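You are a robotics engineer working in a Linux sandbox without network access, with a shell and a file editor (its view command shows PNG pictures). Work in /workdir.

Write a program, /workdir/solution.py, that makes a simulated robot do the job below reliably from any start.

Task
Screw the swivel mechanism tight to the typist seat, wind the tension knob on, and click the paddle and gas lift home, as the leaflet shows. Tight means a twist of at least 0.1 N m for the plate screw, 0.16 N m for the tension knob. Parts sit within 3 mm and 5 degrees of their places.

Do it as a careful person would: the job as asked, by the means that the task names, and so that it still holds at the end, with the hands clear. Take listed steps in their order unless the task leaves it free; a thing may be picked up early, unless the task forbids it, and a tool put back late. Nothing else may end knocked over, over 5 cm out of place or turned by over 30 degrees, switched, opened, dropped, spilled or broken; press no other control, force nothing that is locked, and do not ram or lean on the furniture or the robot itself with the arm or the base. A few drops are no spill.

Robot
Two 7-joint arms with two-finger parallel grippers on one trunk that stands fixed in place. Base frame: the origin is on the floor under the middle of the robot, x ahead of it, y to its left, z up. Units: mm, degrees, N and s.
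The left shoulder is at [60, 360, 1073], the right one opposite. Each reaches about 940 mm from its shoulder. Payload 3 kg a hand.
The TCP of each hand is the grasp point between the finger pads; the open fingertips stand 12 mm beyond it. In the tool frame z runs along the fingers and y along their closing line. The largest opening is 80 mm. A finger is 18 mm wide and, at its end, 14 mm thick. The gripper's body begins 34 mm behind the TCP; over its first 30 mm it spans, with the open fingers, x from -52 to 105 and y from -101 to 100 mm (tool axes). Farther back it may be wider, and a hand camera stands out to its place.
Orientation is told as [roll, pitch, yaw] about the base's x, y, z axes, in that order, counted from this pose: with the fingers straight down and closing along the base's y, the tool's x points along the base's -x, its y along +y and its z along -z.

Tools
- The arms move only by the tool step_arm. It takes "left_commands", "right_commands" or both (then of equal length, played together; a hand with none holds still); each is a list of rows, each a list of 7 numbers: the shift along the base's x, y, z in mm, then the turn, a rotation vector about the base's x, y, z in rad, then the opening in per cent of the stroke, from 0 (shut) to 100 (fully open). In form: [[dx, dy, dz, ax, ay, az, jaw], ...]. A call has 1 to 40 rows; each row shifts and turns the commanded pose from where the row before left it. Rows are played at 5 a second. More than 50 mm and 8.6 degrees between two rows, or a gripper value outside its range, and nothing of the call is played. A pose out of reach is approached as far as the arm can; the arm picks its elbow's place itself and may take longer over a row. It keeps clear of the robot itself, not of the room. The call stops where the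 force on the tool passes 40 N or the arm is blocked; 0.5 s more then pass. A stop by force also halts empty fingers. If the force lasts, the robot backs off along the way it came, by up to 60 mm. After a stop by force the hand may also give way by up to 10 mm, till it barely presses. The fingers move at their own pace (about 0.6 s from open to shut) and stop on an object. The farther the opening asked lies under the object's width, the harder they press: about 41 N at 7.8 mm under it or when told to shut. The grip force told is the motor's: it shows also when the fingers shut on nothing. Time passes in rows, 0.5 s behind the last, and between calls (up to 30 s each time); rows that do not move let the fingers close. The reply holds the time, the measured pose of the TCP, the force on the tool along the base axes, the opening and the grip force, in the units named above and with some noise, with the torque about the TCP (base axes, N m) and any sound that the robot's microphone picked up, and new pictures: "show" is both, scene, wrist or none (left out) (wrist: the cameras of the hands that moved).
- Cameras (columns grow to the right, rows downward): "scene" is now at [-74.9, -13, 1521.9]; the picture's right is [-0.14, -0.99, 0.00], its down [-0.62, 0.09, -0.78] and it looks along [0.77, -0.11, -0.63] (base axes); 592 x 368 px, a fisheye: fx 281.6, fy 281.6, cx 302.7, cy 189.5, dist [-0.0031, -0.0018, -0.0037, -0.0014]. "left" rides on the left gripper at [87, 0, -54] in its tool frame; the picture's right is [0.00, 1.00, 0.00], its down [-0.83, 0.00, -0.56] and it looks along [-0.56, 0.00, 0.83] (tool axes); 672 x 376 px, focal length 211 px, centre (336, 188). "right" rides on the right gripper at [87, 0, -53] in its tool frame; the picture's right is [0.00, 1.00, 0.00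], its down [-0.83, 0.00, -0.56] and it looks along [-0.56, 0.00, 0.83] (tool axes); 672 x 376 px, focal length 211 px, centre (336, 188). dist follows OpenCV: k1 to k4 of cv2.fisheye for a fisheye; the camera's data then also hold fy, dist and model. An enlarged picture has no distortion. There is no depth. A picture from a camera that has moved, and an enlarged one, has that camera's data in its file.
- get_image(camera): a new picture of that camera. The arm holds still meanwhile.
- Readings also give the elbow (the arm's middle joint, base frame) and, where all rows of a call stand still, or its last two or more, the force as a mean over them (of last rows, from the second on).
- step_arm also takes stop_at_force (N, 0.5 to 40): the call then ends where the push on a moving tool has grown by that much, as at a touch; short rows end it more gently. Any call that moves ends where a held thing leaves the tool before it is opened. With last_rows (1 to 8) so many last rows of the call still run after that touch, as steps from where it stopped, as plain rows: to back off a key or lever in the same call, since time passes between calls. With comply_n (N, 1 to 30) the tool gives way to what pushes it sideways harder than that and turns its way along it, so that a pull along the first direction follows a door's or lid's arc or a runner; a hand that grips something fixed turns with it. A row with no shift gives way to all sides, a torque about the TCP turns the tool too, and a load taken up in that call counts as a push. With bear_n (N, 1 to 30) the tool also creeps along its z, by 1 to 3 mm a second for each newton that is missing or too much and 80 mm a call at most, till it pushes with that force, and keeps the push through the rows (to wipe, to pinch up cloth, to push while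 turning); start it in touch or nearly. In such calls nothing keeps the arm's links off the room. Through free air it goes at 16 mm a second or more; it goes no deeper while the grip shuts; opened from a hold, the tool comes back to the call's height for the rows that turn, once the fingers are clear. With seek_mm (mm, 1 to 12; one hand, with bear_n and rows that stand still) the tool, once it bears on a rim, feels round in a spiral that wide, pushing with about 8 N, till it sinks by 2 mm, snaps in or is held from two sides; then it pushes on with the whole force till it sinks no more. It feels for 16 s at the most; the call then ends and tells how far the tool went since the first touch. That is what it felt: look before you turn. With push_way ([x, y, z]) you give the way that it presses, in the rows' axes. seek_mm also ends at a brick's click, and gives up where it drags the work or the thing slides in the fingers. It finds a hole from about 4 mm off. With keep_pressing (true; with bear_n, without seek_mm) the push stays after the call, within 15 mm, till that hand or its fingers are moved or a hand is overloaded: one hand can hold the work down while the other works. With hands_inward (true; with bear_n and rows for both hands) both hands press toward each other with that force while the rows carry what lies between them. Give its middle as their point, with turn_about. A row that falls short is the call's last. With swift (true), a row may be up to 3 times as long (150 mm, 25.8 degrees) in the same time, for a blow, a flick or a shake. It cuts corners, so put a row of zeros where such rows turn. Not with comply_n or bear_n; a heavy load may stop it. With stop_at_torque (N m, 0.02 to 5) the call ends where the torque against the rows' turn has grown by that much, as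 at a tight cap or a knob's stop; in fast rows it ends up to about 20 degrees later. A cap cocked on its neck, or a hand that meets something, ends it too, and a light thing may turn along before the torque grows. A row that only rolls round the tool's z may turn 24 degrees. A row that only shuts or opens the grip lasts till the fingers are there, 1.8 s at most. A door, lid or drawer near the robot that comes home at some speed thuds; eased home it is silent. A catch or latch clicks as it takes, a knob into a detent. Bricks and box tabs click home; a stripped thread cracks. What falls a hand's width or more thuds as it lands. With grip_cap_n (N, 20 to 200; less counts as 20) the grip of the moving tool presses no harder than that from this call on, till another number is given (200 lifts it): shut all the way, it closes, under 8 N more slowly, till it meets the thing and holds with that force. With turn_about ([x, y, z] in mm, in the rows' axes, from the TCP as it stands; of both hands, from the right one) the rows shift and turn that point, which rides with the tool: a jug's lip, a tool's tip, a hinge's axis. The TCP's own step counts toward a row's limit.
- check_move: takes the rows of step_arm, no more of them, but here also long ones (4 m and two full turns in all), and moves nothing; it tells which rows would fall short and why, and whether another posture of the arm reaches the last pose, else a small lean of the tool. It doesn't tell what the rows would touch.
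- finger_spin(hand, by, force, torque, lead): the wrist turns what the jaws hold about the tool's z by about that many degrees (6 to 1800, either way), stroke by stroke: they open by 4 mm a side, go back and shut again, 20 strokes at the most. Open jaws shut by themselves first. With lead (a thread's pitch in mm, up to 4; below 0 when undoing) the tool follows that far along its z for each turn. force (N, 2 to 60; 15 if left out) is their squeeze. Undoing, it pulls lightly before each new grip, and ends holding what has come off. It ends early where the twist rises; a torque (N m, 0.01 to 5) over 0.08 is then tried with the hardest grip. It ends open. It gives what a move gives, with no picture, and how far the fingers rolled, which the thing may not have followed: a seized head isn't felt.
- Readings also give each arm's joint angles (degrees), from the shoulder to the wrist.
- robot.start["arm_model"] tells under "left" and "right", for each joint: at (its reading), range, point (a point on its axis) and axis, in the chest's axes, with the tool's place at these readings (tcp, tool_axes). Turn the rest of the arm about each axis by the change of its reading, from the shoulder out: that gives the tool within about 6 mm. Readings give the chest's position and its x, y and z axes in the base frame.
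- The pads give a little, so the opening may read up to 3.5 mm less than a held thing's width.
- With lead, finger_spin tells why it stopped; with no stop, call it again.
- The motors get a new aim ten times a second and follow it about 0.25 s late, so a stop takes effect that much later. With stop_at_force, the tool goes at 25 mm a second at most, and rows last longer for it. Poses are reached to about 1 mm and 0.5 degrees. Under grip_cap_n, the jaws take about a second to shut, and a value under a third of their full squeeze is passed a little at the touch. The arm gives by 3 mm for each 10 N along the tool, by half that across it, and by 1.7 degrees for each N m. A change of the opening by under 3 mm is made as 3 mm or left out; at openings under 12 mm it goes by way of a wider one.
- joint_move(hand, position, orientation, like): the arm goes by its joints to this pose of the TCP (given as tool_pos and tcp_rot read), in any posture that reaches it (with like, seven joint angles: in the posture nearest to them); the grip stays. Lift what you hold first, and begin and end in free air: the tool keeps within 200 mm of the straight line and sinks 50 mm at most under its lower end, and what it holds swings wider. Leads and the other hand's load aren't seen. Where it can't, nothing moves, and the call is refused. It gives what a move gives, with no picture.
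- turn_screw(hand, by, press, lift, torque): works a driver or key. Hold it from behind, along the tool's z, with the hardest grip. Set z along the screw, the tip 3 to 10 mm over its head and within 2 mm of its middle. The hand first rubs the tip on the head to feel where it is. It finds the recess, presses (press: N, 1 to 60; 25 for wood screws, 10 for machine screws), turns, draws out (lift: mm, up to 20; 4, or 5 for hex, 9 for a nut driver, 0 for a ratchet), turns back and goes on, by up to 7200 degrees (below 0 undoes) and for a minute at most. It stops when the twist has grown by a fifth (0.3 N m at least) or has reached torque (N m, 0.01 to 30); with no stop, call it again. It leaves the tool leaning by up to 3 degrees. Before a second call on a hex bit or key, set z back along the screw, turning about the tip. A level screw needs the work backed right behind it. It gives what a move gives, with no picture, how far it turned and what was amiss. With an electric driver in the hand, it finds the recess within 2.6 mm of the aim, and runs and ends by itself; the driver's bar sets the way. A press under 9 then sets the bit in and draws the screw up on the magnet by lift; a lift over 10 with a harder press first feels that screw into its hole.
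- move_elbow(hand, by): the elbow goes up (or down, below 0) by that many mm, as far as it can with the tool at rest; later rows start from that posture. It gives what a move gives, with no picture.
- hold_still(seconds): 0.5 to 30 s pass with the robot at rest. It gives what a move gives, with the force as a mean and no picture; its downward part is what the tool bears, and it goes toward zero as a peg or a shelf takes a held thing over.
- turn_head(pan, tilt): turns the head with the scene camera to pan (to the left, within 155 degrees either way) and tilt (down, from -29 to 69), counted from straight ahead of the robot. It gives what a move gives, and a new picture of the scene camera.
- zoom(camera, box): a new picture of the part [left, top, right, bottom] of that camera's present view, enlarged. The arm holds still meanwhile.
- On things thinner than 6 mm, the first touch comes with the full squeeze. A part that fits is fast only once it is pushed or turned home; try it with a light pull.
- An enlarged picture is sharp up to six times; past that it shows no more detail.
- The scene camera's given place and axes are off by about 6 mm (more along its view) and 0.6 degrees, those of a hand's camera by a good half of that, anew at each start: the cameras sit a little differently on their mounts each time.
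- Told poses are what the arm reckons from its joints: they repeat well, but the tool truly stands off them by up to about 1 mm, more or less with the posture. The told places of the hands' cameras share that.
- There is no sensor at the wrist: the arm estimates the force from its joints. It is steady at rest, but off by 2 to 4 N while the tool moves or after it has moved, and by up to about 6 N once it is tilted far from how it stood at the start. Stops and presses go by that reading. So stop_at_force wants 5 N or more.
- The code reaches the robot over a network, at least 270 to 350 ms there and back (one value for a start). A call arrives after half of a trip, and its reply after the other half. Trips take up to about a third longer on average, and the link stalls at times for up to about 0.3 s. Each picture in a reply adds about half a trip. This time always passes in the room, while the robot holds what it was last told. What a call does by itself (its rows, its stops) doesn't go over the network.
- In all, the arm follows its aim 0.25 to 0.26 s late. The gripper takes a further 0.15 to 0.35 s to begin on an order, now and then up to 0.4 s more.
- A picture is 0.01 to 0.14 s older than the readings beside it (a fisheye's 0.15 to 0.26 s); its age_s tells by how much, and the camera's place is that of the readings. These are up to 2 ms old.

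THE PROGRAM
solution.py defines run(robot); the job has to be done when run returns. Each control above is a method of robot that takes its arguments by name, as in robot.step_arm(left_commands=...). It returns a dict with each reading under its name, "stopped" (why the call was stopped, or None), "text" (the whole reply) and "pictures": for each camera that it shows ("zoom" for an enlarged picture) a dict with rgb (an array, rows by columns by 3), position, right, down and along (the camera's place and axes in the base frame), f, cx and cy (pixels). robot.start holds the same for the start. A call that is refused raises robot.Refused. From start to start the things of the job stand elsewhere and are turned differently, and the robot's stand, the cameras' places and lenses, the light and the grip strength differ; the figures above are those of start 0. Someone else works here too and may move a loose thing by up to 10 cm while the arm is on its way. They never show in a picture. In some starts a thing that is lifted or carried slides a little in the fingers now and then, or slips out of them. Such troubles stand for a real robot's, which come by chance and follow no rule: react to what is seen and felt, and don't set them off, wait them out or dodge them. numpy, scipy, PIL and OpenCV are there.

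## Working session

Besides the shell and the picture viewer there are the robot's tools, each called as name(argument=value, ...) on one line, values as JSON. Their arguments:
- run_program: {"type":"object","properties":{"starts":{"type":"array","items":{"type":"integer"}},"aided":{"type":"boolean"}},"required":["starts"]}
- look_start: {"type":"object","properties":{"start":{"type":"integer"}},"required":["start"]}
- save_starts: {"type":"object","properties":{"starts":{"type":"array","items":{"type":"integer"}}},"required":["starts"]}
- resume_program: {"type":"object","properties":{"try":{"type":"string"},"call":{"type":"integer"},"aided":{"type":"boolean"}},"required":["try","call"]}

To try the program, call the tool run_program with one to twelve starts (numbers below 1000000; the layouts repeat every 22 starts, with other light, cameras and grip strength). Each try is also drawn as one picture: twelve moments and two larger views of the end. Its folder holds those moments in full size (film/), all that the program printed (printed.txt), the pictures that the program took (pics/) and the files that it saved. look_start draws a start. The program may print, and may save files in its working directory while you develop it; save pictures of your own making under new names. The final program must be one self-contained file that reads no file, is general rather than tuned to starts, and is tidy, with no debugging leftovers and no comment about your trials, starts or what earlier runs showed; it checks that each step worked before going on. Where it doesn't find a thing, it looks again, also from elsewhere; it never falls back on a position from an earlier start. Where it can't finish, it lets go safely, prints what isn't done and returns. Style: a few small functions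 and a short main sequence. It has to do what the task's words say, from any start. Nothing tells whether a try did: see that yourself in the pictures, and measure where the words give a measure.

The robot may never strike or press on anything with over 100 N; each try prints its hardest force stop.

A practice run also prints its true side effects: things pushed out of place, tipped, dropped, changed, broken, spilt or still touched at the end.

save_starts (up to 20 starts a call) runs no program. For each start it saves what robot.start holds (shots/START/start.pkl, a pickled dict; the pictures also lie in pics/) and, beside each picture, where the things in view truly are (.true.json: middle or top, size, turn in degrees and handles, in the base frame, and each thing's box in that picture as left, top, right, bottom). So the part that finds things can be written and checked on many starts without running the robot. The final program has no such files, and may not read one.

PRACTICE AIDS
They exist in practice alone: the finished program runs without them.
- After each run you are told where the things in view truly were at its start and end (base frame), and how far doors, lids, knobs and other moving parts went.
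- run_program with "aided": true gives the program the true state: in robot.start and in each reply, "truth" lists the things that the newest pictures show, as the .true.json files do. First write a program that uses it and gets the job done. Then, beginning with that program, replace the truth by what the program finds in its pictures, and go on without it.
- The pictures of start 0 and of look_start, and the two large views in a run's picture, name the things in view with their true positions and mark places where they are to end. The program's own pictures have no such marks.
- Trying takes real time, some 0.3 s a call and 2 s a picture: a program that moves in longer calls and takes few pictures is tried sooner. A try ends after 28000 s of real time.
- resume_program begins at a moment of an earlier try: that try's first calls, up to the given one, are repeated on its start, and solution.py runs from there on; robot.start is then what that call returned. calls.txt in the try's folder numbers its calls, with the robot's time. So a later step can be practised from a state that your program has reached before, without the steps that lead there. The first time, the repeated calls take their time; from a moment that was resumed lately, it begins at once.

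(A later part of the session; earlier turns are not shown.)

```bash
cd /workdir; cat src/e_scene.py src/h_steps.py
```

```text
# ---------------------------------------------------------------- the workplace, and moving about in it

def solid(pose, points, rounding=0.0):
    """The box around some points, with its upright edges rounded."""
    half = np.ptp(points, axis=0) / 2
    return inverse(pose @ shift(*points.min(0) + half)), half, min(rounding, *half[:2])


def gap(solids, points):
    """How far each point is from the nearest solid."""
    inward, half, rounding = (np.array(each)[:, None] for each in zip(*solids))
    beyond = abs(np.atleast_2d(points) @ inward[:, 0, :3, :3].transpose(0, 2, 1) + inward[..., :3, 3]) - half
    flat = beyond[..., :2] + rounding[..., None]
    return np.maximum(length(np.maximum(flat, 0)) + np.minimum(flat.max(-1), 0) - rounding, beyond[..., 2]).min(0)


class Thing:
    """A part, where it was last seen or put, whether it is in its place, and whether it is fast there."""

    def __init__(self, part):
        self.part, self.pose, self.fitted, self.fast = part, None, False, False

    def points(self):
        return apply(self.pose, np.vstack(self.part.pieces))

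    def solids(self):
        pieces = self.part.pieces + (UPRIGHTS if self.part is MECHANISM else [])
        return [solid(self.pose, piece, 99 * (len(piece) > 30)) for piece in pieces]


class Scene:
    """The two arms and all that is known of the things around them."""

    def __init__(self, robot):
        readings = dict(robot.start)
        self.robot, self.seat, self.station, self.hold, self.sounds = robot, None, None, None, []
        self.arms = self.left, self.right = [Arm(robot, side, readings, self.sounds) for side in ('left', 'right')]
        self.mechanism, self.knob, self.paddle, self.lift, self.driver = map(
            Thing, (MECHANISM, KNOB, PADDLE, LIFT, DRIVER))
        self.screws = [Thing(SCREW) for _ in HOLES]
        self.tries, self.chance = 0, np.random.default_rng(0)

    def whim(self):
        """A small cost by chance, so that a step that is begun anew tries other grips and other views."""
        return self.chance.uniform(0, 7) * (self.tries > 0)

    def heard(self, *words):
        return any(word in sound for word in words for sound in self.sounds)

    def things(self):
        loads = [arm.load for arm in self.arms]
        return [thing for thing in (self.mechanism, self.knob, self.paddle, self.lift, self.driver, *self.screws)
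                if thing.pose is not None and thing not in loads]

    def loose(self):
        """The larger parts that still lie on the bench."""
        return [thing for thing in self.things()
                if thing.part in (MECHANISM, KNOB, PADDLE, LIFT) and self.inside(at(thing.pose))[0] < 0]

    def solids(self, *but):
        solids = [solid(self.station, points) for name, points in FIXTURES.items() if name not in but]
        solids += [] if 'seat' in but else [solid(self.seat, SEAT, 60)]
        return solids + [each for thing in self.things() if thing not in but for each in thing.solids()]

    def walls(self, thing, point=None):
        """The solids around a thing, or around a point for it, without the one that it rests on."""
        on_seat = self.inside(at(thing.pose) if point is None else point)[0] > 0
        return self.solids(thing, 'bench', *['seat'] * int(on_seat))

    def nearer(self, point):
        return self.left if point[1] > 0 else self.right

    def other(self, arm):
        return self.right if arm is self.left else self.left

    def inside(self, point):
        """How far a point is inside the outline of the seat, and inside that of the bench."""
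        return [-gap([solid(pose, np.r_[outline + [0, 0, 2000], outline - [0, 0, 2000]], rounding)], [*point[:2], 0])[0]
                for pose, outline, rounding in ((self.seat, SEAT, 60), (self.station, BENCH, 0))]

    def move_seat(self, pose):
        """Note a new pose of the seat; what lies on it has gone along."""
        for thing in self.things():
            if self.inside(at(thing.pose))[0] > 0:
                thing.pose = pose @ inverse(self.seat) @ thing.pose
        self.seat = pose

    def squared_seat(self):
        """The seat's pose, turned by quarters so that its x points away from the robot, and its half sizes."""
        quarters = round(yaw_of(self.seat) / 90)
        return self.seat @ turn('z', -90 * quarters), np.roll(SEAT.max(0)[:2], quarters)

    def floor(self, arm, point):
        """The point of the bench, or of the seat's top, under a point."""
        return np.array([*point[:2], arm.bench + SEAT_HEIGHT * (self.inside(point)[0] > 0)])


def room(solids, arm, pose, opening=None):
    """The least gap between the solids and the hand with its load, if it stood at the pose."""
    points = [HAND, fingers(arm.opening if opening is None else opening)]
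    points += [apply(arm.held, piece) for piece in arm.load.part.pieces] if arm.load else []
    wrist = arm.wrist(pose)
    hinge = np.cross(pose[:3, 2], wrist - at(pose)) / WRIST_ASIDE
    forearm = [wrist, wrist - 110 * hinge[2] * hinge]
    return min(gap(solids, apply(pose, np.vstack(points))).min(), gap(solids, forearm).min() - 70)


def backed(pose, distance=45):
    return pose @ shift(z=-distance)


def free(solids, arm, pose, opening=None):
    """Whether the hand can come down behind the pose and go into it along its fingers."""
    poses = chain((backed(pose, distance) for distance in (0, 15, 30, 45)),
                  (arm.drawn_in(shift(z=rise) @ backed(pose)) for rise in (25, 60, 120)))
    return arm.reaches(pose) and all(room(solids, arm, each, opening) > MARGIN for each in poses)


def way(scene, arm, start, goal):
    """Poses that go up, across and down to the goal, no higher than the things in between demand."""
    solids = scene.solids()
    for height in max(start[2, 3], goal[2, 3]) + np.arange(0, 420, 15):
        first, last = (shift(z=height - pose[2, 3]) @ pose for pose in (start, goal))
        across = [arm.drawn_in(pose) for pose in [first] + arm.path(first, last, 25)]
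        if all(room(solids, arm, pose) > 15 for pose in across):
            return arm.path(start, across[0]) + across[1:] + arm.path(across[-1], goal)
    raise Trouble(f'no free way for the {arm.side} hand')


def cross(scene, arm, goal):
    """Go to a pose over all things; an arm whose joints come to their end on the way begins anew from home."""
    try:
        arm.follow(way(scene, arm, arm.aim, goal))
    except OutOfReach:
        arm.unwind()
        arm.follow(way(scene, arm, arm.aim, goal))


def park(scene, arm):
    """Bring the hand home; an arm that has wound itself up takes its plain posture there."""
    if length(at(arm.aim) - at(arm.home)) > 20:
        cross(scene, arm, arm.home)
    if arm.winding > 70:
        arm.unwind()


def get_ready(scene, arm):
    """Take the other hand out of the way, and see to it that this arm's joints have room to roll."""
    park(scene, scene.other(arm))
    if arm.winding > 125 and not arm.load:
        park(scene, arm)


def travel(scene, arm, goal):
    get_ready(scene, arm)
    cross(scene, arm, goal)


def can_visit(scene, arm, *poses):
    """Whether the arm's joints allow it to come behind each pose in turn, and to go into it."""
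    get_ready(scene, arm)
    route = [arm.aim]
    for pose in poses:
        route += way(scene, arm, route[-1], backed(pose)) + [pose, backed(pose)]
    return arm.can_follow(route[1:])


def look(scene, arm, point, half, slant=0.0, side=0.0):
    """A picture of so many mm around a point, from above or at a slant from one side."""
    solids, options, wanted = scene.solids(), [], apply(turn('yz', slant, side), [0, 0, 1])
    for yaw, lean, off, farther in product(range(0, 360, 30), range(-45, 46, 15), (-16, -8, 0), (0, 60, 150)):
        camera = hand_at((0, 0, 0), yaw, lean) @ CAMERA
        back = -(camera @ turn('x', -off))[:3, 2]
        pose = hand_at(point + (130 + 1.3 * half + farther) * back - at(camera), yaw, lean)
        turning = abs(wrap(yaw - yaw_of(arm.aim)))
        cost = 60 * length(back - wanted) + 0.03 * turning + 0.1 * abs(lean) + 0.2 * farther
        options.append((cost + scene.whim(), pose))
    for _, pose in sorted(options, key=lambda option: option[0]):
        if arm.reaches(pose) and all(room(solids, arm, shift(z=rise) @ pose) > 15 for rise in (0, 40, 80, 130)):
            travel(scene, arm, pose)
            return arm.shoot(point, half)
    raise Trouble(f'the {arm.side} hand finds no place to look from')


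# ---------------------------------------------------------------- making ready

def level_grips(screw, floor):
    """The ways to take a lying screw by its head with the hand nearly in line with it."""
    return [Grip(low_grip(screw, [0, 0, 0], floor, 8.5, yaw_of(screw.pose) + 180, -lean), 22, (8, 12), -lean)
            for lean in (72, 66, 60)]


def lies_ready(scene, screw):
    """Whether the screw lies at the near edge of the seat, its head toward the robot."""
    seat, half = scene.squared_seat()
    pose = inverse(seat) @ screw.pose
    return abs(pose[0, 3] + half[0] - 30) < 12 and abs(pose[1, 3]) < 100 and pose[0, 2] < -0.92


def edge_places(scene, screw):
    """The free places for a screw along the near edge of the seat, clear of the lever and rather not on the label."""
    seat, half = scene.squared_seat()
    taken = [at(other.pose) for other in scene.screws if other is not screw and other.pose is not None]
    taken += [apply(scene.seat, TAB * [1, 1, 0])]
    poses = [seat @ level(30 - half[0], y, 0, 180) @ SCREW.rests[0] for y in (-84, -42, 0, 42, 84)]
    return [(pose, length(at(pose) - at(seat)) / 8 + 12 * (length(at(pose) - apply(scene.seat, LABEL)) < 25))
            for pose in poses if length(np.subtract(taken, at(pose))).min() > 32]


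def seat_holds(scene, pull, *but):
    """Poses of both shut hands from which they have room to slide the seat so far; or None.

    To draw it near they press on its top, for any other way they take it between them.
    """
    seat, half = scene.squared_seat()
    solids, on_top = scene.solids('seat', *but), pull[0] < 0
    for ahead, roll in product((-50, -75, -98, -25, 0, 30), (0, 15, 30)):
        poses = [[seat @ shift(ahead, arm.sign * (half[1] + (-50 if on_top else 19)), 0 if on_top else -22)
                  @ turn('y', -roll) @ hand_at((0, 0, FINGERTIP), yaw * arm.sign) for yaw in (90, -90)[::1 if on_top else -1]]
                 for arm in scene.arms]
        hands = [[pose for pose in each if all(free(solids, arm, shift(*share * pull) @ pose, 0) for share in SHARES)]
                 for arm, each in zip(scene.arms, poses)]
        if all(hands):
            return [each[0] for each in hands]
    return None


def move_both(scene, step, rows, **options):
    """Shift both hands by so many equal steps, the first for the left hand and the second for the right."""
    commands = {}
    for arm, each in zip(scene.arms, step):
        commands.update(arm.commands(shift(*each * k) @ arm.aim for k in range(1, rows + 1)))
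    stopped = scene.left.call('step_arm', **commands, **options)['stopped']
    for arm in scene.arms:
        arm.aim = arm.pose
    return stopped


def draw_seat(scene, hands, pull):
    """Press both hands on the seat and slide it; the arms give, so they go a little farther than it should."""
    inward = np.array([[0, -1.0, 0], [0, 1.0, 0]]) @ scene.squared_seat()[0][:3, :3].T
    way, rows = np.array([-UP, -UP]) if pull[0] < 0 else inward, int(np.ceil(length(pull) / 4))
    park(scene, scene.right)
    for arm, pose in zip(scene.arms, hands):
        arm.opening = 0
        cross(scene, arm, shift(z=12 * (pull[0] < 0)) @ pose)
    if pull[0] < 0:
        press = dict(bear_n=15, push_way=[0, 0, -1])
        if not all(arm.feel(shift(z=-8) @ pose) for arm, pose in zip(scene.arms, hands)):
            raise Trouble('the seat was not felt')
    else:
        middle = (at(scene.left.pose) - at(scene.right.pose)) / 2
        press = dict(bear_n=25 if pull[0] else 8, hands_inward=True, turn_about=middle.tolist())
        move_both(scene, 2 * way, 5)
    move_both(scene, 0 * way, 6, **press)
    stopped = move_both(scene, [pull / rows] * 2, min(rows + 3, 40), **press)
    move_both(scene, -3 * way, 6)
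    move_both(scene, [15 * UP] * 2, 5)
    scene.move_seat(shift(*pull * (0.5 if stopped else 0.95)) @ scene.seat)


def seat_meets(scene, pull, points, least):
    """Whether the seat comes nearer to some points than the least gap, and than it is now, when it is slid."""
    body = SEAT * [1, 1, 2] + 50 * UP
    gaps = [gap([solid(shift(*share * pull) @ scene.seat, body, 60)], points).min() for share in SHARES]
    return min(gaps) < min(gaps[0] - 1, least)


def can_slide(scene, pull):
    fixed = apply(scene.station, np.vstack([FIXTURES[name] for name in ('rack', 'strip', 'block')]))
    return scene.inside(at(scene.seat) + pull)[1] > SAFE_ON_BENCH and not seat_meets(scene, pull, fixed, -8)


def slide_seat(scene, goal):
    """Slide the seat's middle to a place, along one axis at a time; parts that are in the way are set aside."""
    for _ in range(8):
        pull = np.r_[goal - at(scene.seat)[:2], 0]
        pull *= abs(pull) == abs(pull).max()
        if length(pull) < 12:
            return
        if not can_slide(scene, pull):
            break
        hands = seat_holds(scene, pull)
        blockers = [thing for thing in scene.loose() if seat_meets(scene, pull, thing.points(), 6)
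                    or (not hands and seat_holds(scene, pull, thing))]
        if blockers:
            set_aside(scene, blockers[0], *(solid(shift(*share * pull) @ scene.seat, SEAT * [1.3, 1.1, 1]) for share in SHARES))
        elif hands:
            draw_seat(scene, hands, pull)
            find_seat(scene, scene.nearer(at(scene.seat)))
    raise Trouble('the seat could not be moved')


def make_room(scene, screw):
    """Move what keeps the hand from a screw, a loose part or the seat; or else draw the screw into the open."""
    arm, (seat, half) = scene.nearer(at(screw.pose)), scene.squared_seat()
    spot = apply(inverse(seat), at(screw.pose)) * [1, 1, 0]
    beyond = abs(spot) - np.r_[half, 999]
    away = -30 * np.sign(spot) * (beyond == beyond.max())
    near = [thing for thing in scene.loose() if gap(thing.solids(), at(screw.pose)) < 130]
    culprits = [thing for thing in near if takeable(scene, arm, screw, thing)]
    slides = 0 < beyond.max() < 110 and can_slide(scene, away)
    if not culprits and slides and scene.tries % 2 == 0 and takeable(scene, arm, screw, 'seat'):
        slide_seat(scene, (at(seat) + away)[:2])
    elif not culprits and drag(scene, arm, screw):
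        find(scene, arm, screw)
    elif near:
        set_aside(scene, (culprits + near)[0], solid(screw.pose, box(*[(-90, 90)] * 3)))
    elif slides:
        slide_seat(scene, (at(seat) + away)[:2])
    else:
        raise Trouble('a screw lies where no hand can take it')


def lay_ready(scene, screw, looker):
    """Bring a screw to the near edge of the seat; one that had to be taken or laid askew needs a second go."""
    find(scene, looker, screw)
    for _ in range(9):
        if lies_ready(scene, screw):
            return
        places = edge_places(scene, screw)
        askew = [(spun(pose, yaw), cost) for pose, cost in places for yaw in range(30, 360, 30)]
        arms = sorted(scene.arms, key=lambda arm: length(at(screw.pose) - arm.shoulder) + 100 * arm.sign)
        for goals, arm in product((places, askew), arms):
            if carry(scene, arm, screw, goals):
                find(scene, arm, screw)
                break
        else:
            make_room(scene, screw)
    raise Trouble('a screw could not be laid ready')


def lay_screws(scene):
    """Those that can be taken as they lie come first, those that have not been seen come last."""
    def rank(screw):
        return 2 if screw.pose is None else not takeable(scene, scene.right, screw)
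    find_seat(scene, scene.right)
    for _ in scene.screws:
        waiting = [screw for screw in scene.screws if screw.pose is None or not lies_ready(scene, screw)]
        if waiting:
            screw = min(waiting, key=rank)
            lay_ready(scene, screw, scene.right if screw.pose is None else scene.nearer(at(screw.pose)))


def bring_seat_near(scene):
    """Slide the seat to where the arms reach all of its holes."""
    find_seat(scene, scene.nearer(at(scene.seat)))
    (x, y), (rack_x, rack_y) = at(scene.seat)[:2], at(scene.station)[:2]
    slide_seat(scene, np.minimum((x, y), (max(655, rack_x - 174), max(70, rack_y + 245))))
```

```bash
cd /workdir; cat src/i_assemble.py src/j_finish.py src/k_main.py
```

```text
# ---------------------------------------------------------------- the steps of the leaflet

def peer(scene, arm, k):
    """Look straight down at a hole of the plate.

    Gives whether a screw is in it, and where the hole and the insert's bore are seen (or None), on the seat's level.
    A screw's head stands for both.
    """
    foot = apply(scene.mechanism.pose, HOLES[k])
    view = look(scene, arm, foot + PLATE * UP, 14)

    def seen(shape, near, height, reach):
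        point = shape_in(view, shape, shift(*near + height * UP), reach)
        return None if point is None else point - height * UP
    head = seen(circle(5.25, 0.55), foot, PLATE + HEAD_OVER_PLATE + 2, 10)
    if head is not None:
        return True, head, head
    hole = seen(circle(4.2), foot, PLATE, 5)
    return False, hole, None if hole is None else seen(circle(2.8, 0.4), hole, -6, 3)


def misfit(scene, arm):
    """Measure plate and seat through the holes; gives how far a hole is from its insert at the worst."""
    _, holes, bores = zip(*(peer(scene, arm, k) for k in range(len(HOLES))))
    if any(hole is None for hole in holes):
        raise Trouble('a hole of the mechanism was not seen')
    plate = scene.mechanism.pose = fit_level(HOLES, np.array(holes))
    pairs = [each for each in zip(HOLES, holes, bores) if each[2] is not None]
    if len(pairs) < 3 or apart(plate, scene.seat, HOLES) > 4.5:
        return np.inf
    pattern, holes, bores = np.swapaxes(pairs, 0, 1)
    scene.seat = fit_level(pattern, bores) @ inverse(fit_level(pattern, holes)) @ plate
    return apart(plate, scene.seat, HOLES)


def align(scene, arm, hand):
    """Grip the mechanism again at a pose of the hand and edge it over, till its holes lie over the inserts."""
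    for allowed in np.linspace(1.0, 1.5, 7):
        find(scene, arm, scene.mechanism)
        if misfit(scene, arm) < allowed:
            scene.hold = inverse(scene.mechanism.pose) @ hand
            return
        off = (apply(scene.mechanism.pose, SOCKET) - at(hand))[:2]
        hand, arm.opening = shift(*off * (length(off) > 4)) @ hand, 60
        travel(scene, arm, backed(hand))
        arm.move(shift(z=4) @ hand, step=8)
        arm.settle(hand)
        arm.grip(0)
        arm.settle(scene.seat @ inverse(scene.mechanism.pose) @ arm.pose)
        hand, scene.mechanism.pose = arm.pose, scene.seat
        let_go(arm, 60)
    raise Trouble('the holes of the mechanism did not come over the inserts')


def place_mechanism(scene):
    """Set the mechanism on the seat; after two tries that failed it is taken off, to see the inserts again."""
    arm, mechanism = scene.left, scene.mechanism
    find(scene, arm, mechanism)
    if scene.inside(at(mechanism.pose))[0] > 0 and scene.tries % 2 == 0:
        set_aside(scene, mechanism)
    if scene.inside(at(mechanism.pose))[0] < 0:
        find_seat(scene, arm)
    if pick(scene, arm, mechanism, [(scene.seat, 0)]) is None:
        raise Trouble('the hand finds no way to bring the mechanism to the seat')
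    align(scene, arm, put(scene, arm, scene.seat))
    mechanism.fitted = True


def head_in(view, pose, known, stiffness):
    """The pose of an upright screw by the bright ring on its head; its place is best known along one way."""
    top, eye = apply(pose, HEAD_TOP), at(view.pose)
    image, grid = view.plan(view.light(), top, 17, 0.2)
    spots = round_spots(image, 0.2, (3.4, 4.3), (4.7, 6)) * (abs(grid - top).max(2) < 11)
    if spots.max() < 0.25:
        raise Trouble('the head of a screw was not seen')
    ray = grid.reshape(-1, 3)[spots.argmax()] - eye
    start = eye + ray * ((top - eye) @ known) / (ray @ known)
    ways = np.c_[view.pose[:3, :2], ray / length(ray)]

    def place(x):
        return shift(*start - top + ways @ x[:3]) @ pose @ shift(*HEAD_TOP) @ turn('yx', *x[3:]) @ shift(*-HEAD_TOP)
    return fit_outline(view, [ring(HEAD_RING, HEAD_TOP[2])], place, [0, 0, stiffness, 0.01, 0.01], (0.8, 0.5, 0.4), True)


def fetch_screw(scene, screw, k):
    """Take a screw that lies ready by its head, in line with the fingers; gives the arm and the pose to bring it to."""
    hole = apply(scene.mechanism.pose, HOLES[k] + PLATE * UP)
    near = scene.nearer(hole)
    for arm in (near, scene.other(near)):
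        lay_ready(scene, screw, arm)
        goal = pick(scene, arm, screw, turns_at(shift(*hole - SCREW_TIP - 4.5 * UP)), level_grips)
        if goal is not None:
            return arm, goal
    raise Trouble('no hand finds a way to bring a screw to its hole')


def right_screw(scene, arm, screw, hole, head):
    """Close the fingers on a screw that leans in a hole, which sets it upright; gives the pose that it then has."""
    screw.pose, arm.opening = shift(*hole + 11 * UP), 2 * length((head - hole)[:2]) + 19
    for off, flip in product((0, 15, -15, 30, -30), (90, -90)):
        hand = hand_at(hole + (FINGERTIP + 9) * UP, bearing(head - hole) + off + flip)
        if free(scene.solids(screw), arm, hand):
            travel(scene, arm, backed(hand))
            close_on(arm, screw, Grip(inverse(screw.pose) @ hand, arm.opening, (4, 13), 0))
            return screw.pose
    raise Trouble('the hand finds no way to a screw that leans')


def insert_screw(scene, arm, goal, k, offset):
    """Guide the held screw through a hole of the plate into the bore, which lies by an offset from it."""
    hole = shift(*apply(scene.mechanism.pose, HOLES[k] + PLATE * UP))
    aim = sight(scene, arm, goal @ inverse(arm.held), circle(4.2), hole) + 0.6 * offset
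    guess = arm.pose @ arm.held
    held = inverse(arm.pose) @ head_in(arm.shoot(at(guess), 14), guess, arm.pose[:3, 0], 0.1)
    if abs(held[1, 3]) > 2.5 or held[2, 2] > -0.97:
        raise Trouble('the screw sits askew in the fingers')
    arm.held = held
    mate(arm, level(*aim - SCREW_TIP, yaw_of(goal)) @ inverse(held), SCREW_TIP, 5, 10, (2.5, 2))
    let_go(arm, 22)


def set_screw(scene, k):
    """See to it that a screw stands upright in a hole."""
    near = scene.nearer(apply(scene.seat, HOLES[k]))
    find_seat(scene, near)
    for _ in range(6):
        foot = apply(scene.mechanism.pose, HOLES[k])
        screw = min((each for each in scene.screws if not each.fitted), key=lambda each: length(at(each.pose) - foot))
        filled, hole, bore = peer(scene, near, k)
        if filled and length(hole - foot) < 3.5:
            screw.pose, screw.fitted = shift(*hole + (PLATE + HEAD_OVER_PLATE) * UP), True
            return
        if filled:
            insert_screw(scene, near, right_screw(scene, near, screw, foot + PLATE * UP, hole), k, np.zeros(3))
        elif hole is None:
            lay_ready(scene, screw, near)
        else:
            scene.move_seat(shift(*hole - foot) @ scene.seat)
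            if bore is None or length(bore - hole) > 1.8:
                find_seat(scene, scene.left)
                align(scene, scene.left, scene.mechanism.pose @ scene.hold)
                find_seat(scene, near)
                bore = hole
            insert_screw(scene, *fetch_screw(scene, screw, k), k, bore - hole)
    raise Trouble('the screw does not stand in its hole')


def set_screws(scene):
    for k in np.argsort(apply(scene.seat, HOLES)[:, 1]):
        if all(length(at(screw.pose) - apply(scene.seat, HOLES[k])) > 30 for screw in scene.screws if screw.fitted):
            set_screw(scene, k)


def take_driver(scene):
    """The driver is held leaning, so that the camera sees its bit past the way bar."""
    arm, driver = scene.right, scene.driver
    find_driver(scene)
    tips = [at(screw.pose) + 15 * UP for screw in scene.screws]
    poses = [driver.pose] + [level(*tip - DRIVER_TIP, arm.outward(tip)) for tip in tips]
    for lean in (17, 21, 25, 30):
        grip = Grip(hand_at((0, 0, -16), 180, lean), 64, (39, 45), 0)
        if all(arm.reaches(shift(z=rise) @ pose @ grip.pose) for pose in poses for rise in (0, 110)):
            arm.opening = grip.opening
            travel(scene, arm, shift(z=45) @ driver.pose @ grip.pose)
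            close_on(arm, driver, grip)
            return arm.move(shift(z=90) @ arm.aim, step=10)
    raise Trouble('the driver cannot be brought to all of the screws')


def find_bit(scene, arm):
    """Hold the driver over the plain wood of its rack and see where its bit ends.

    A slip turns the driver about the fingers' closing line, so the bit stays midway between them.
    """
    for slip in (0, 6, -6, 12, -12):
        held = turn('y', slip) @ arm.held
        travel(scene, arm, shift(0, 20, 95) @ scene.driver.pose @ inverse(held))
        guess = arm.pose @ held @ shift(*DRIVER_TIP)
        view = arm.shoot(at(guess), 30)
        tips = [at(pose) for score, pose in match_shape(view, BIT, [guess], 20)
                if score > BIT.sure and abs(apply(inverse(arm.pose), at(pose))[1]) < 4]
        if tips:
            was, now = apply(inverse(arm.pose), [at(guess), min(tips, key=lambda tip: view.project(tip)[1])])
            arm.held = nudge(np.r_[0, 0, 0, np.degrees(np.cross(was, now)) / (was @ was)]) @ held
            return
    raise Trouble('the bit of the driver was not seen')


def drive(scene, screw):
    """Press the driver on a screw, harder and harder, till its clutch clicks; note how far the screw has gone down."""
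    arm = scene.right
    find_bit(scene, arm)

    def hand(top):
        return level(*top - DRIVER_TIP, arm.outward(top)) @ inverse(arm.held)
    travel(scene, arm, shift(z=28) @ hand(at(screw.pose)))
    seen = head_in(arm.shoot(at(screw.pose), 16), screw.pose, UP, 3)
    scene.move_seat(shift(*(apply(seen, HEAD_TOP) - at(screw.pose))[:2]) @ scene.seat)
    on_top = hand(apply(screw.pose, HEAD_TOP))
    arm.settle(shift(z=8) @ on_top, apply(arm.held, DRIVER_TIP))
    if arm.feel(shift(z=-9) @ on_top, force=5):
        scene.sounds.clear()
        for force in (13, 13, 16, 16, 19, 19):
            if not scene.heard('click'):
                arm.bear(force, rows=10)
        arm.ease()
        seated = arm.bench + SEAT_HEIGHT + PLATE + HEAD_SEATED
        height = apply(arm.pose @ arm.held, DRIVER_TIP)[2] - HEAD_TOP[2] + RECESS
        screw.pose[2, 3] = np.clip(height, seated, screw.pose[2, 3])
        screw.fast = scene.heard('click') and screw.pose[2, 3] < seated + 2.5
    arm.move(shift(z=25) @ on_top, step=6)


def return_driver(scene):
    arm, mouth = scene.right, apply(scene.station, RACK_HOLE)
    find_bit(scene, arm)
    hole = shape_in(arm.shoot(mouth, 20), circle(4.7), shift(*mouth), 12)
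    if hole is None:
        raise Trouble('the hole in the rack was not seen')
    hand = shift(*hole - DRIVER_TIP) @ inverse(arm.held)
    mate(arm, hand, DRIVER_TIP, 45, 70, (3, 5))
    arm.load = None
    arm.grip(64)
    arm.move(shift(z=55) @ arm.aim, step=10)


def drive_screws(scene):
    if not all(screw.fast for screw in scene.screws):
        find_seat(scene, scene.right)
        take_driver(scene)
        for screw in scene.screws * 3:
            if not screw.fast:
                drive(scene, screw)
        return_driver(scene)
    if not all(screw.fast for screw in scene.screws):
        raise Trouble('a screw did not go down tight')


def bring_over(scene, thing, place, goals, grips, mark):
    """Bring a thing over the pin at a place, whose end looks like the mark; gives the arm and its pose as they meet."""
    turn_up(scene, thing)
    arm, goal = fetch(scene, thing, goals, grips)
    end = sight(scene, arm, goal @ inverse(arm.held), mark, place)
    return arm, shift(*end - at(goal)) @ goal @ inverse(arm.held)


def touch_top(scene, thing):
    """Lay shut fingers on the top of a fitted part; gives the arm and how much higher than expected it is."""
    top = apply(thing.pose, np.vstack(thing.part.pieces).max(0) * UP)
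    arm, solids = scene.nearer(top), scene.solids(thing)
    arm.opening = 0
    for lean, yaw in product((0, 10, 20, 30), (180, 135, 225)):
        hand = hand_at(top, arm.outward(top) + yaw, lean) @ shift(z=-FINGERTIP)
        if free(solids, arm, hand) and arm.reaches(shift(z=20) @ hand):
            travel(scene, arm, shift(z=20) @ hand)
            if arm.feel(shift(z=-15) @ hand):
                return arm, arm.pose[2, 3] - hand[2, 3]
            break
    thing.fitted = False
    raise Trouble(f'the {thing.part.name} was not felt in its place')


def upright_grips(thing, floor):
    return [grip for grip in grips_from_above(thing, floor) if (thing.pose @ grip.pose)[2, 2] < -0.999]


def wind_knob(scene):
    """Set the knob on the stud, spin it till the twist rises, and feel that it has gone down."""
    knob = scene.knob
    find_seat(scene, scene.nearer(at(scene.seat)))
    stud = scene.mechanism.pose @ shift(*STUD)
    if not knob.fitted:
        arm, hand = bring_over(scene, knob, stud, turns_at(stud), upright_grips, circle(3))
        mate(arm, hand, (0, 0, 0), 1.5, 15, (5,))
        arm.load = None
        for _ in range(7):
            knob.fitted = 'torque asked' in arm.use('finger_spin', by=1800, force=15, torque=0.3, lead=1.25)['text']
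            if knob.fitted:
                break
        else:
            arm.load = knob
            raise Trouble('the knob did not catch its thread')
        knob.pose = stud @ shift(z=-KNOB_TRAVEL)
        let_go(arm, 58)
    arm, high = touch_top(scene, knob)
    let_go(arm, 0)
    if high > 5:
        raise Trouble('the knob is tight before it is down')


def press_home(scene, thing):
    """Press on the top of a part, harder and harder, till it snaps home."""
    arm, _ = touch_top(scene, thing)
    for force in (15, 22, 30):
        if not scene.heard('snap', 'click'):
            arm.bear(force)
    if not scene.heard('snap', 'click'):
        arm.feel(shift(z=-6) @ arm.aim, force=15, step=0.3)
    else:
        arm.ease()
    let_go(arm, 0)
    if not scene.heard('snap', 'click'):
        raise Trouble(f'the {thing.part.name} did not click home')


def side_grips(paddle, floor):
    return [grip for grip in grips_from_above(paddle, floor) if abs(grip.pose[0, 1]) > 0.9 and grip.pose[1, 3] < 20]


def fit_paddle(scene):
    paddle = scene.paddle
    find_seat(scene, scene.nearer(at(scene.seat)))
    if not paddle.fitted:
        tab = scene.mechanism.pose @ shift(*TAB)
        arm, hand = bring_over(scene, paddle, tab, [(tab @ turn('z', -90), 0)], side_grips, TAB_END)
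        mate(arm, hand, (0, 0, 0), 5, 25, (4,))
        arm.bear(10)
        arm.ease()
        if not 11 < hand[2, 3] - arm.pose[2, 3] < 23:
            raise Trouble('the paddle did not go on its tab')
        let_go(arm, 34)
        paddle.fitted = True
    press_home(scene, paddle)


def fit_lift(scene):
    if not scene.lift.fitted:
        find_seat(scene, scene.right)
        sink_lift(scene, apply(scene.mechanism.pose, SOCKET))
        scene.lift.fitted = True
    press_home(scene, scene.lift)


# ---------------------------------------------------------------- the main sequence

def recover(scene):
    """After trouble: note what has slipped out of a hand, put back what it still holds, and park both."""
    for arm in scene.arms:
        arm.aim = arm.pose
        if arm.load and arm.grip(0) < 2:
            arm.load.pose = shift(*scene.floor(arm, at(arm.pose @ arm.held))) @ arm.load.part.rests[0]
            arm.load = None
        if length(at(arm.pose) - at(arm.home)) > 20:
            if not arm.load:
                arm.grip(min(arm.width + 10, STROKE) if arm.width > 2 else 0)
            with suppress(Trouble):
                arm.move(arm.drawn_in(shift(z=30) @ arm.aim if arm.load else backed(arm.aim, 30)), step=6)
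        if arm.load is scene.driver:
            return_driver(scene)
        elif arm.load:
            put(scene, arm, arm.load.pose)
    for arm in scene.arms:
        with suppress(Trouble):
            park(scene, arm)


def attempt(scene, step):
    """Do a step, beginning it anew after trouble; tells whether it came out right."""
    scene.sounds.clear()
    for scene.tries in range(6):
        try:
            if scene.tries:
                recover(scene)
            step(scene)
            return True
        except Exception as trouble:
            print(f'{step.__name__}: {trouble}')
    return False


def stand_clear(scene):
    """Lower what a hand may still hold till it rests, let it go, and park both hands."""
    for arm in scene.arms:
        if arm.load:
            arm.feel(shift(z=-300) @ arm.aim, step=4)
            let_go(arm, min(arm.width + 14, STROKE))
        park(scene, arm)


STEPS = [('find the parts', survey), ('lay the screws ready', lay_screws), ('draw the seat near', bring_seat_near),
         ('set the mechanism on the seat', place_mechanism), ('stand the screws in their holes', set_screws),
         ('drive the screws tight', drive_screws), ('wind the tension knob on', wind_knob),
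         ('click the paddle home', fit_paddle), ('click the gas lift home', fit_lift)]


def run(robot):
    scene, steps = Scene(robot), list(STEPS)
    while steps and attempt(scene, steps[0][1]):
        steps.pop(0)
    if steps:
        attempt(scene, recover)
    attempt(scene, stand_clear)
    print('Not done: ' + '; '.join(words for words, _ in steps) if steps else 'The seat is assembled.')
```

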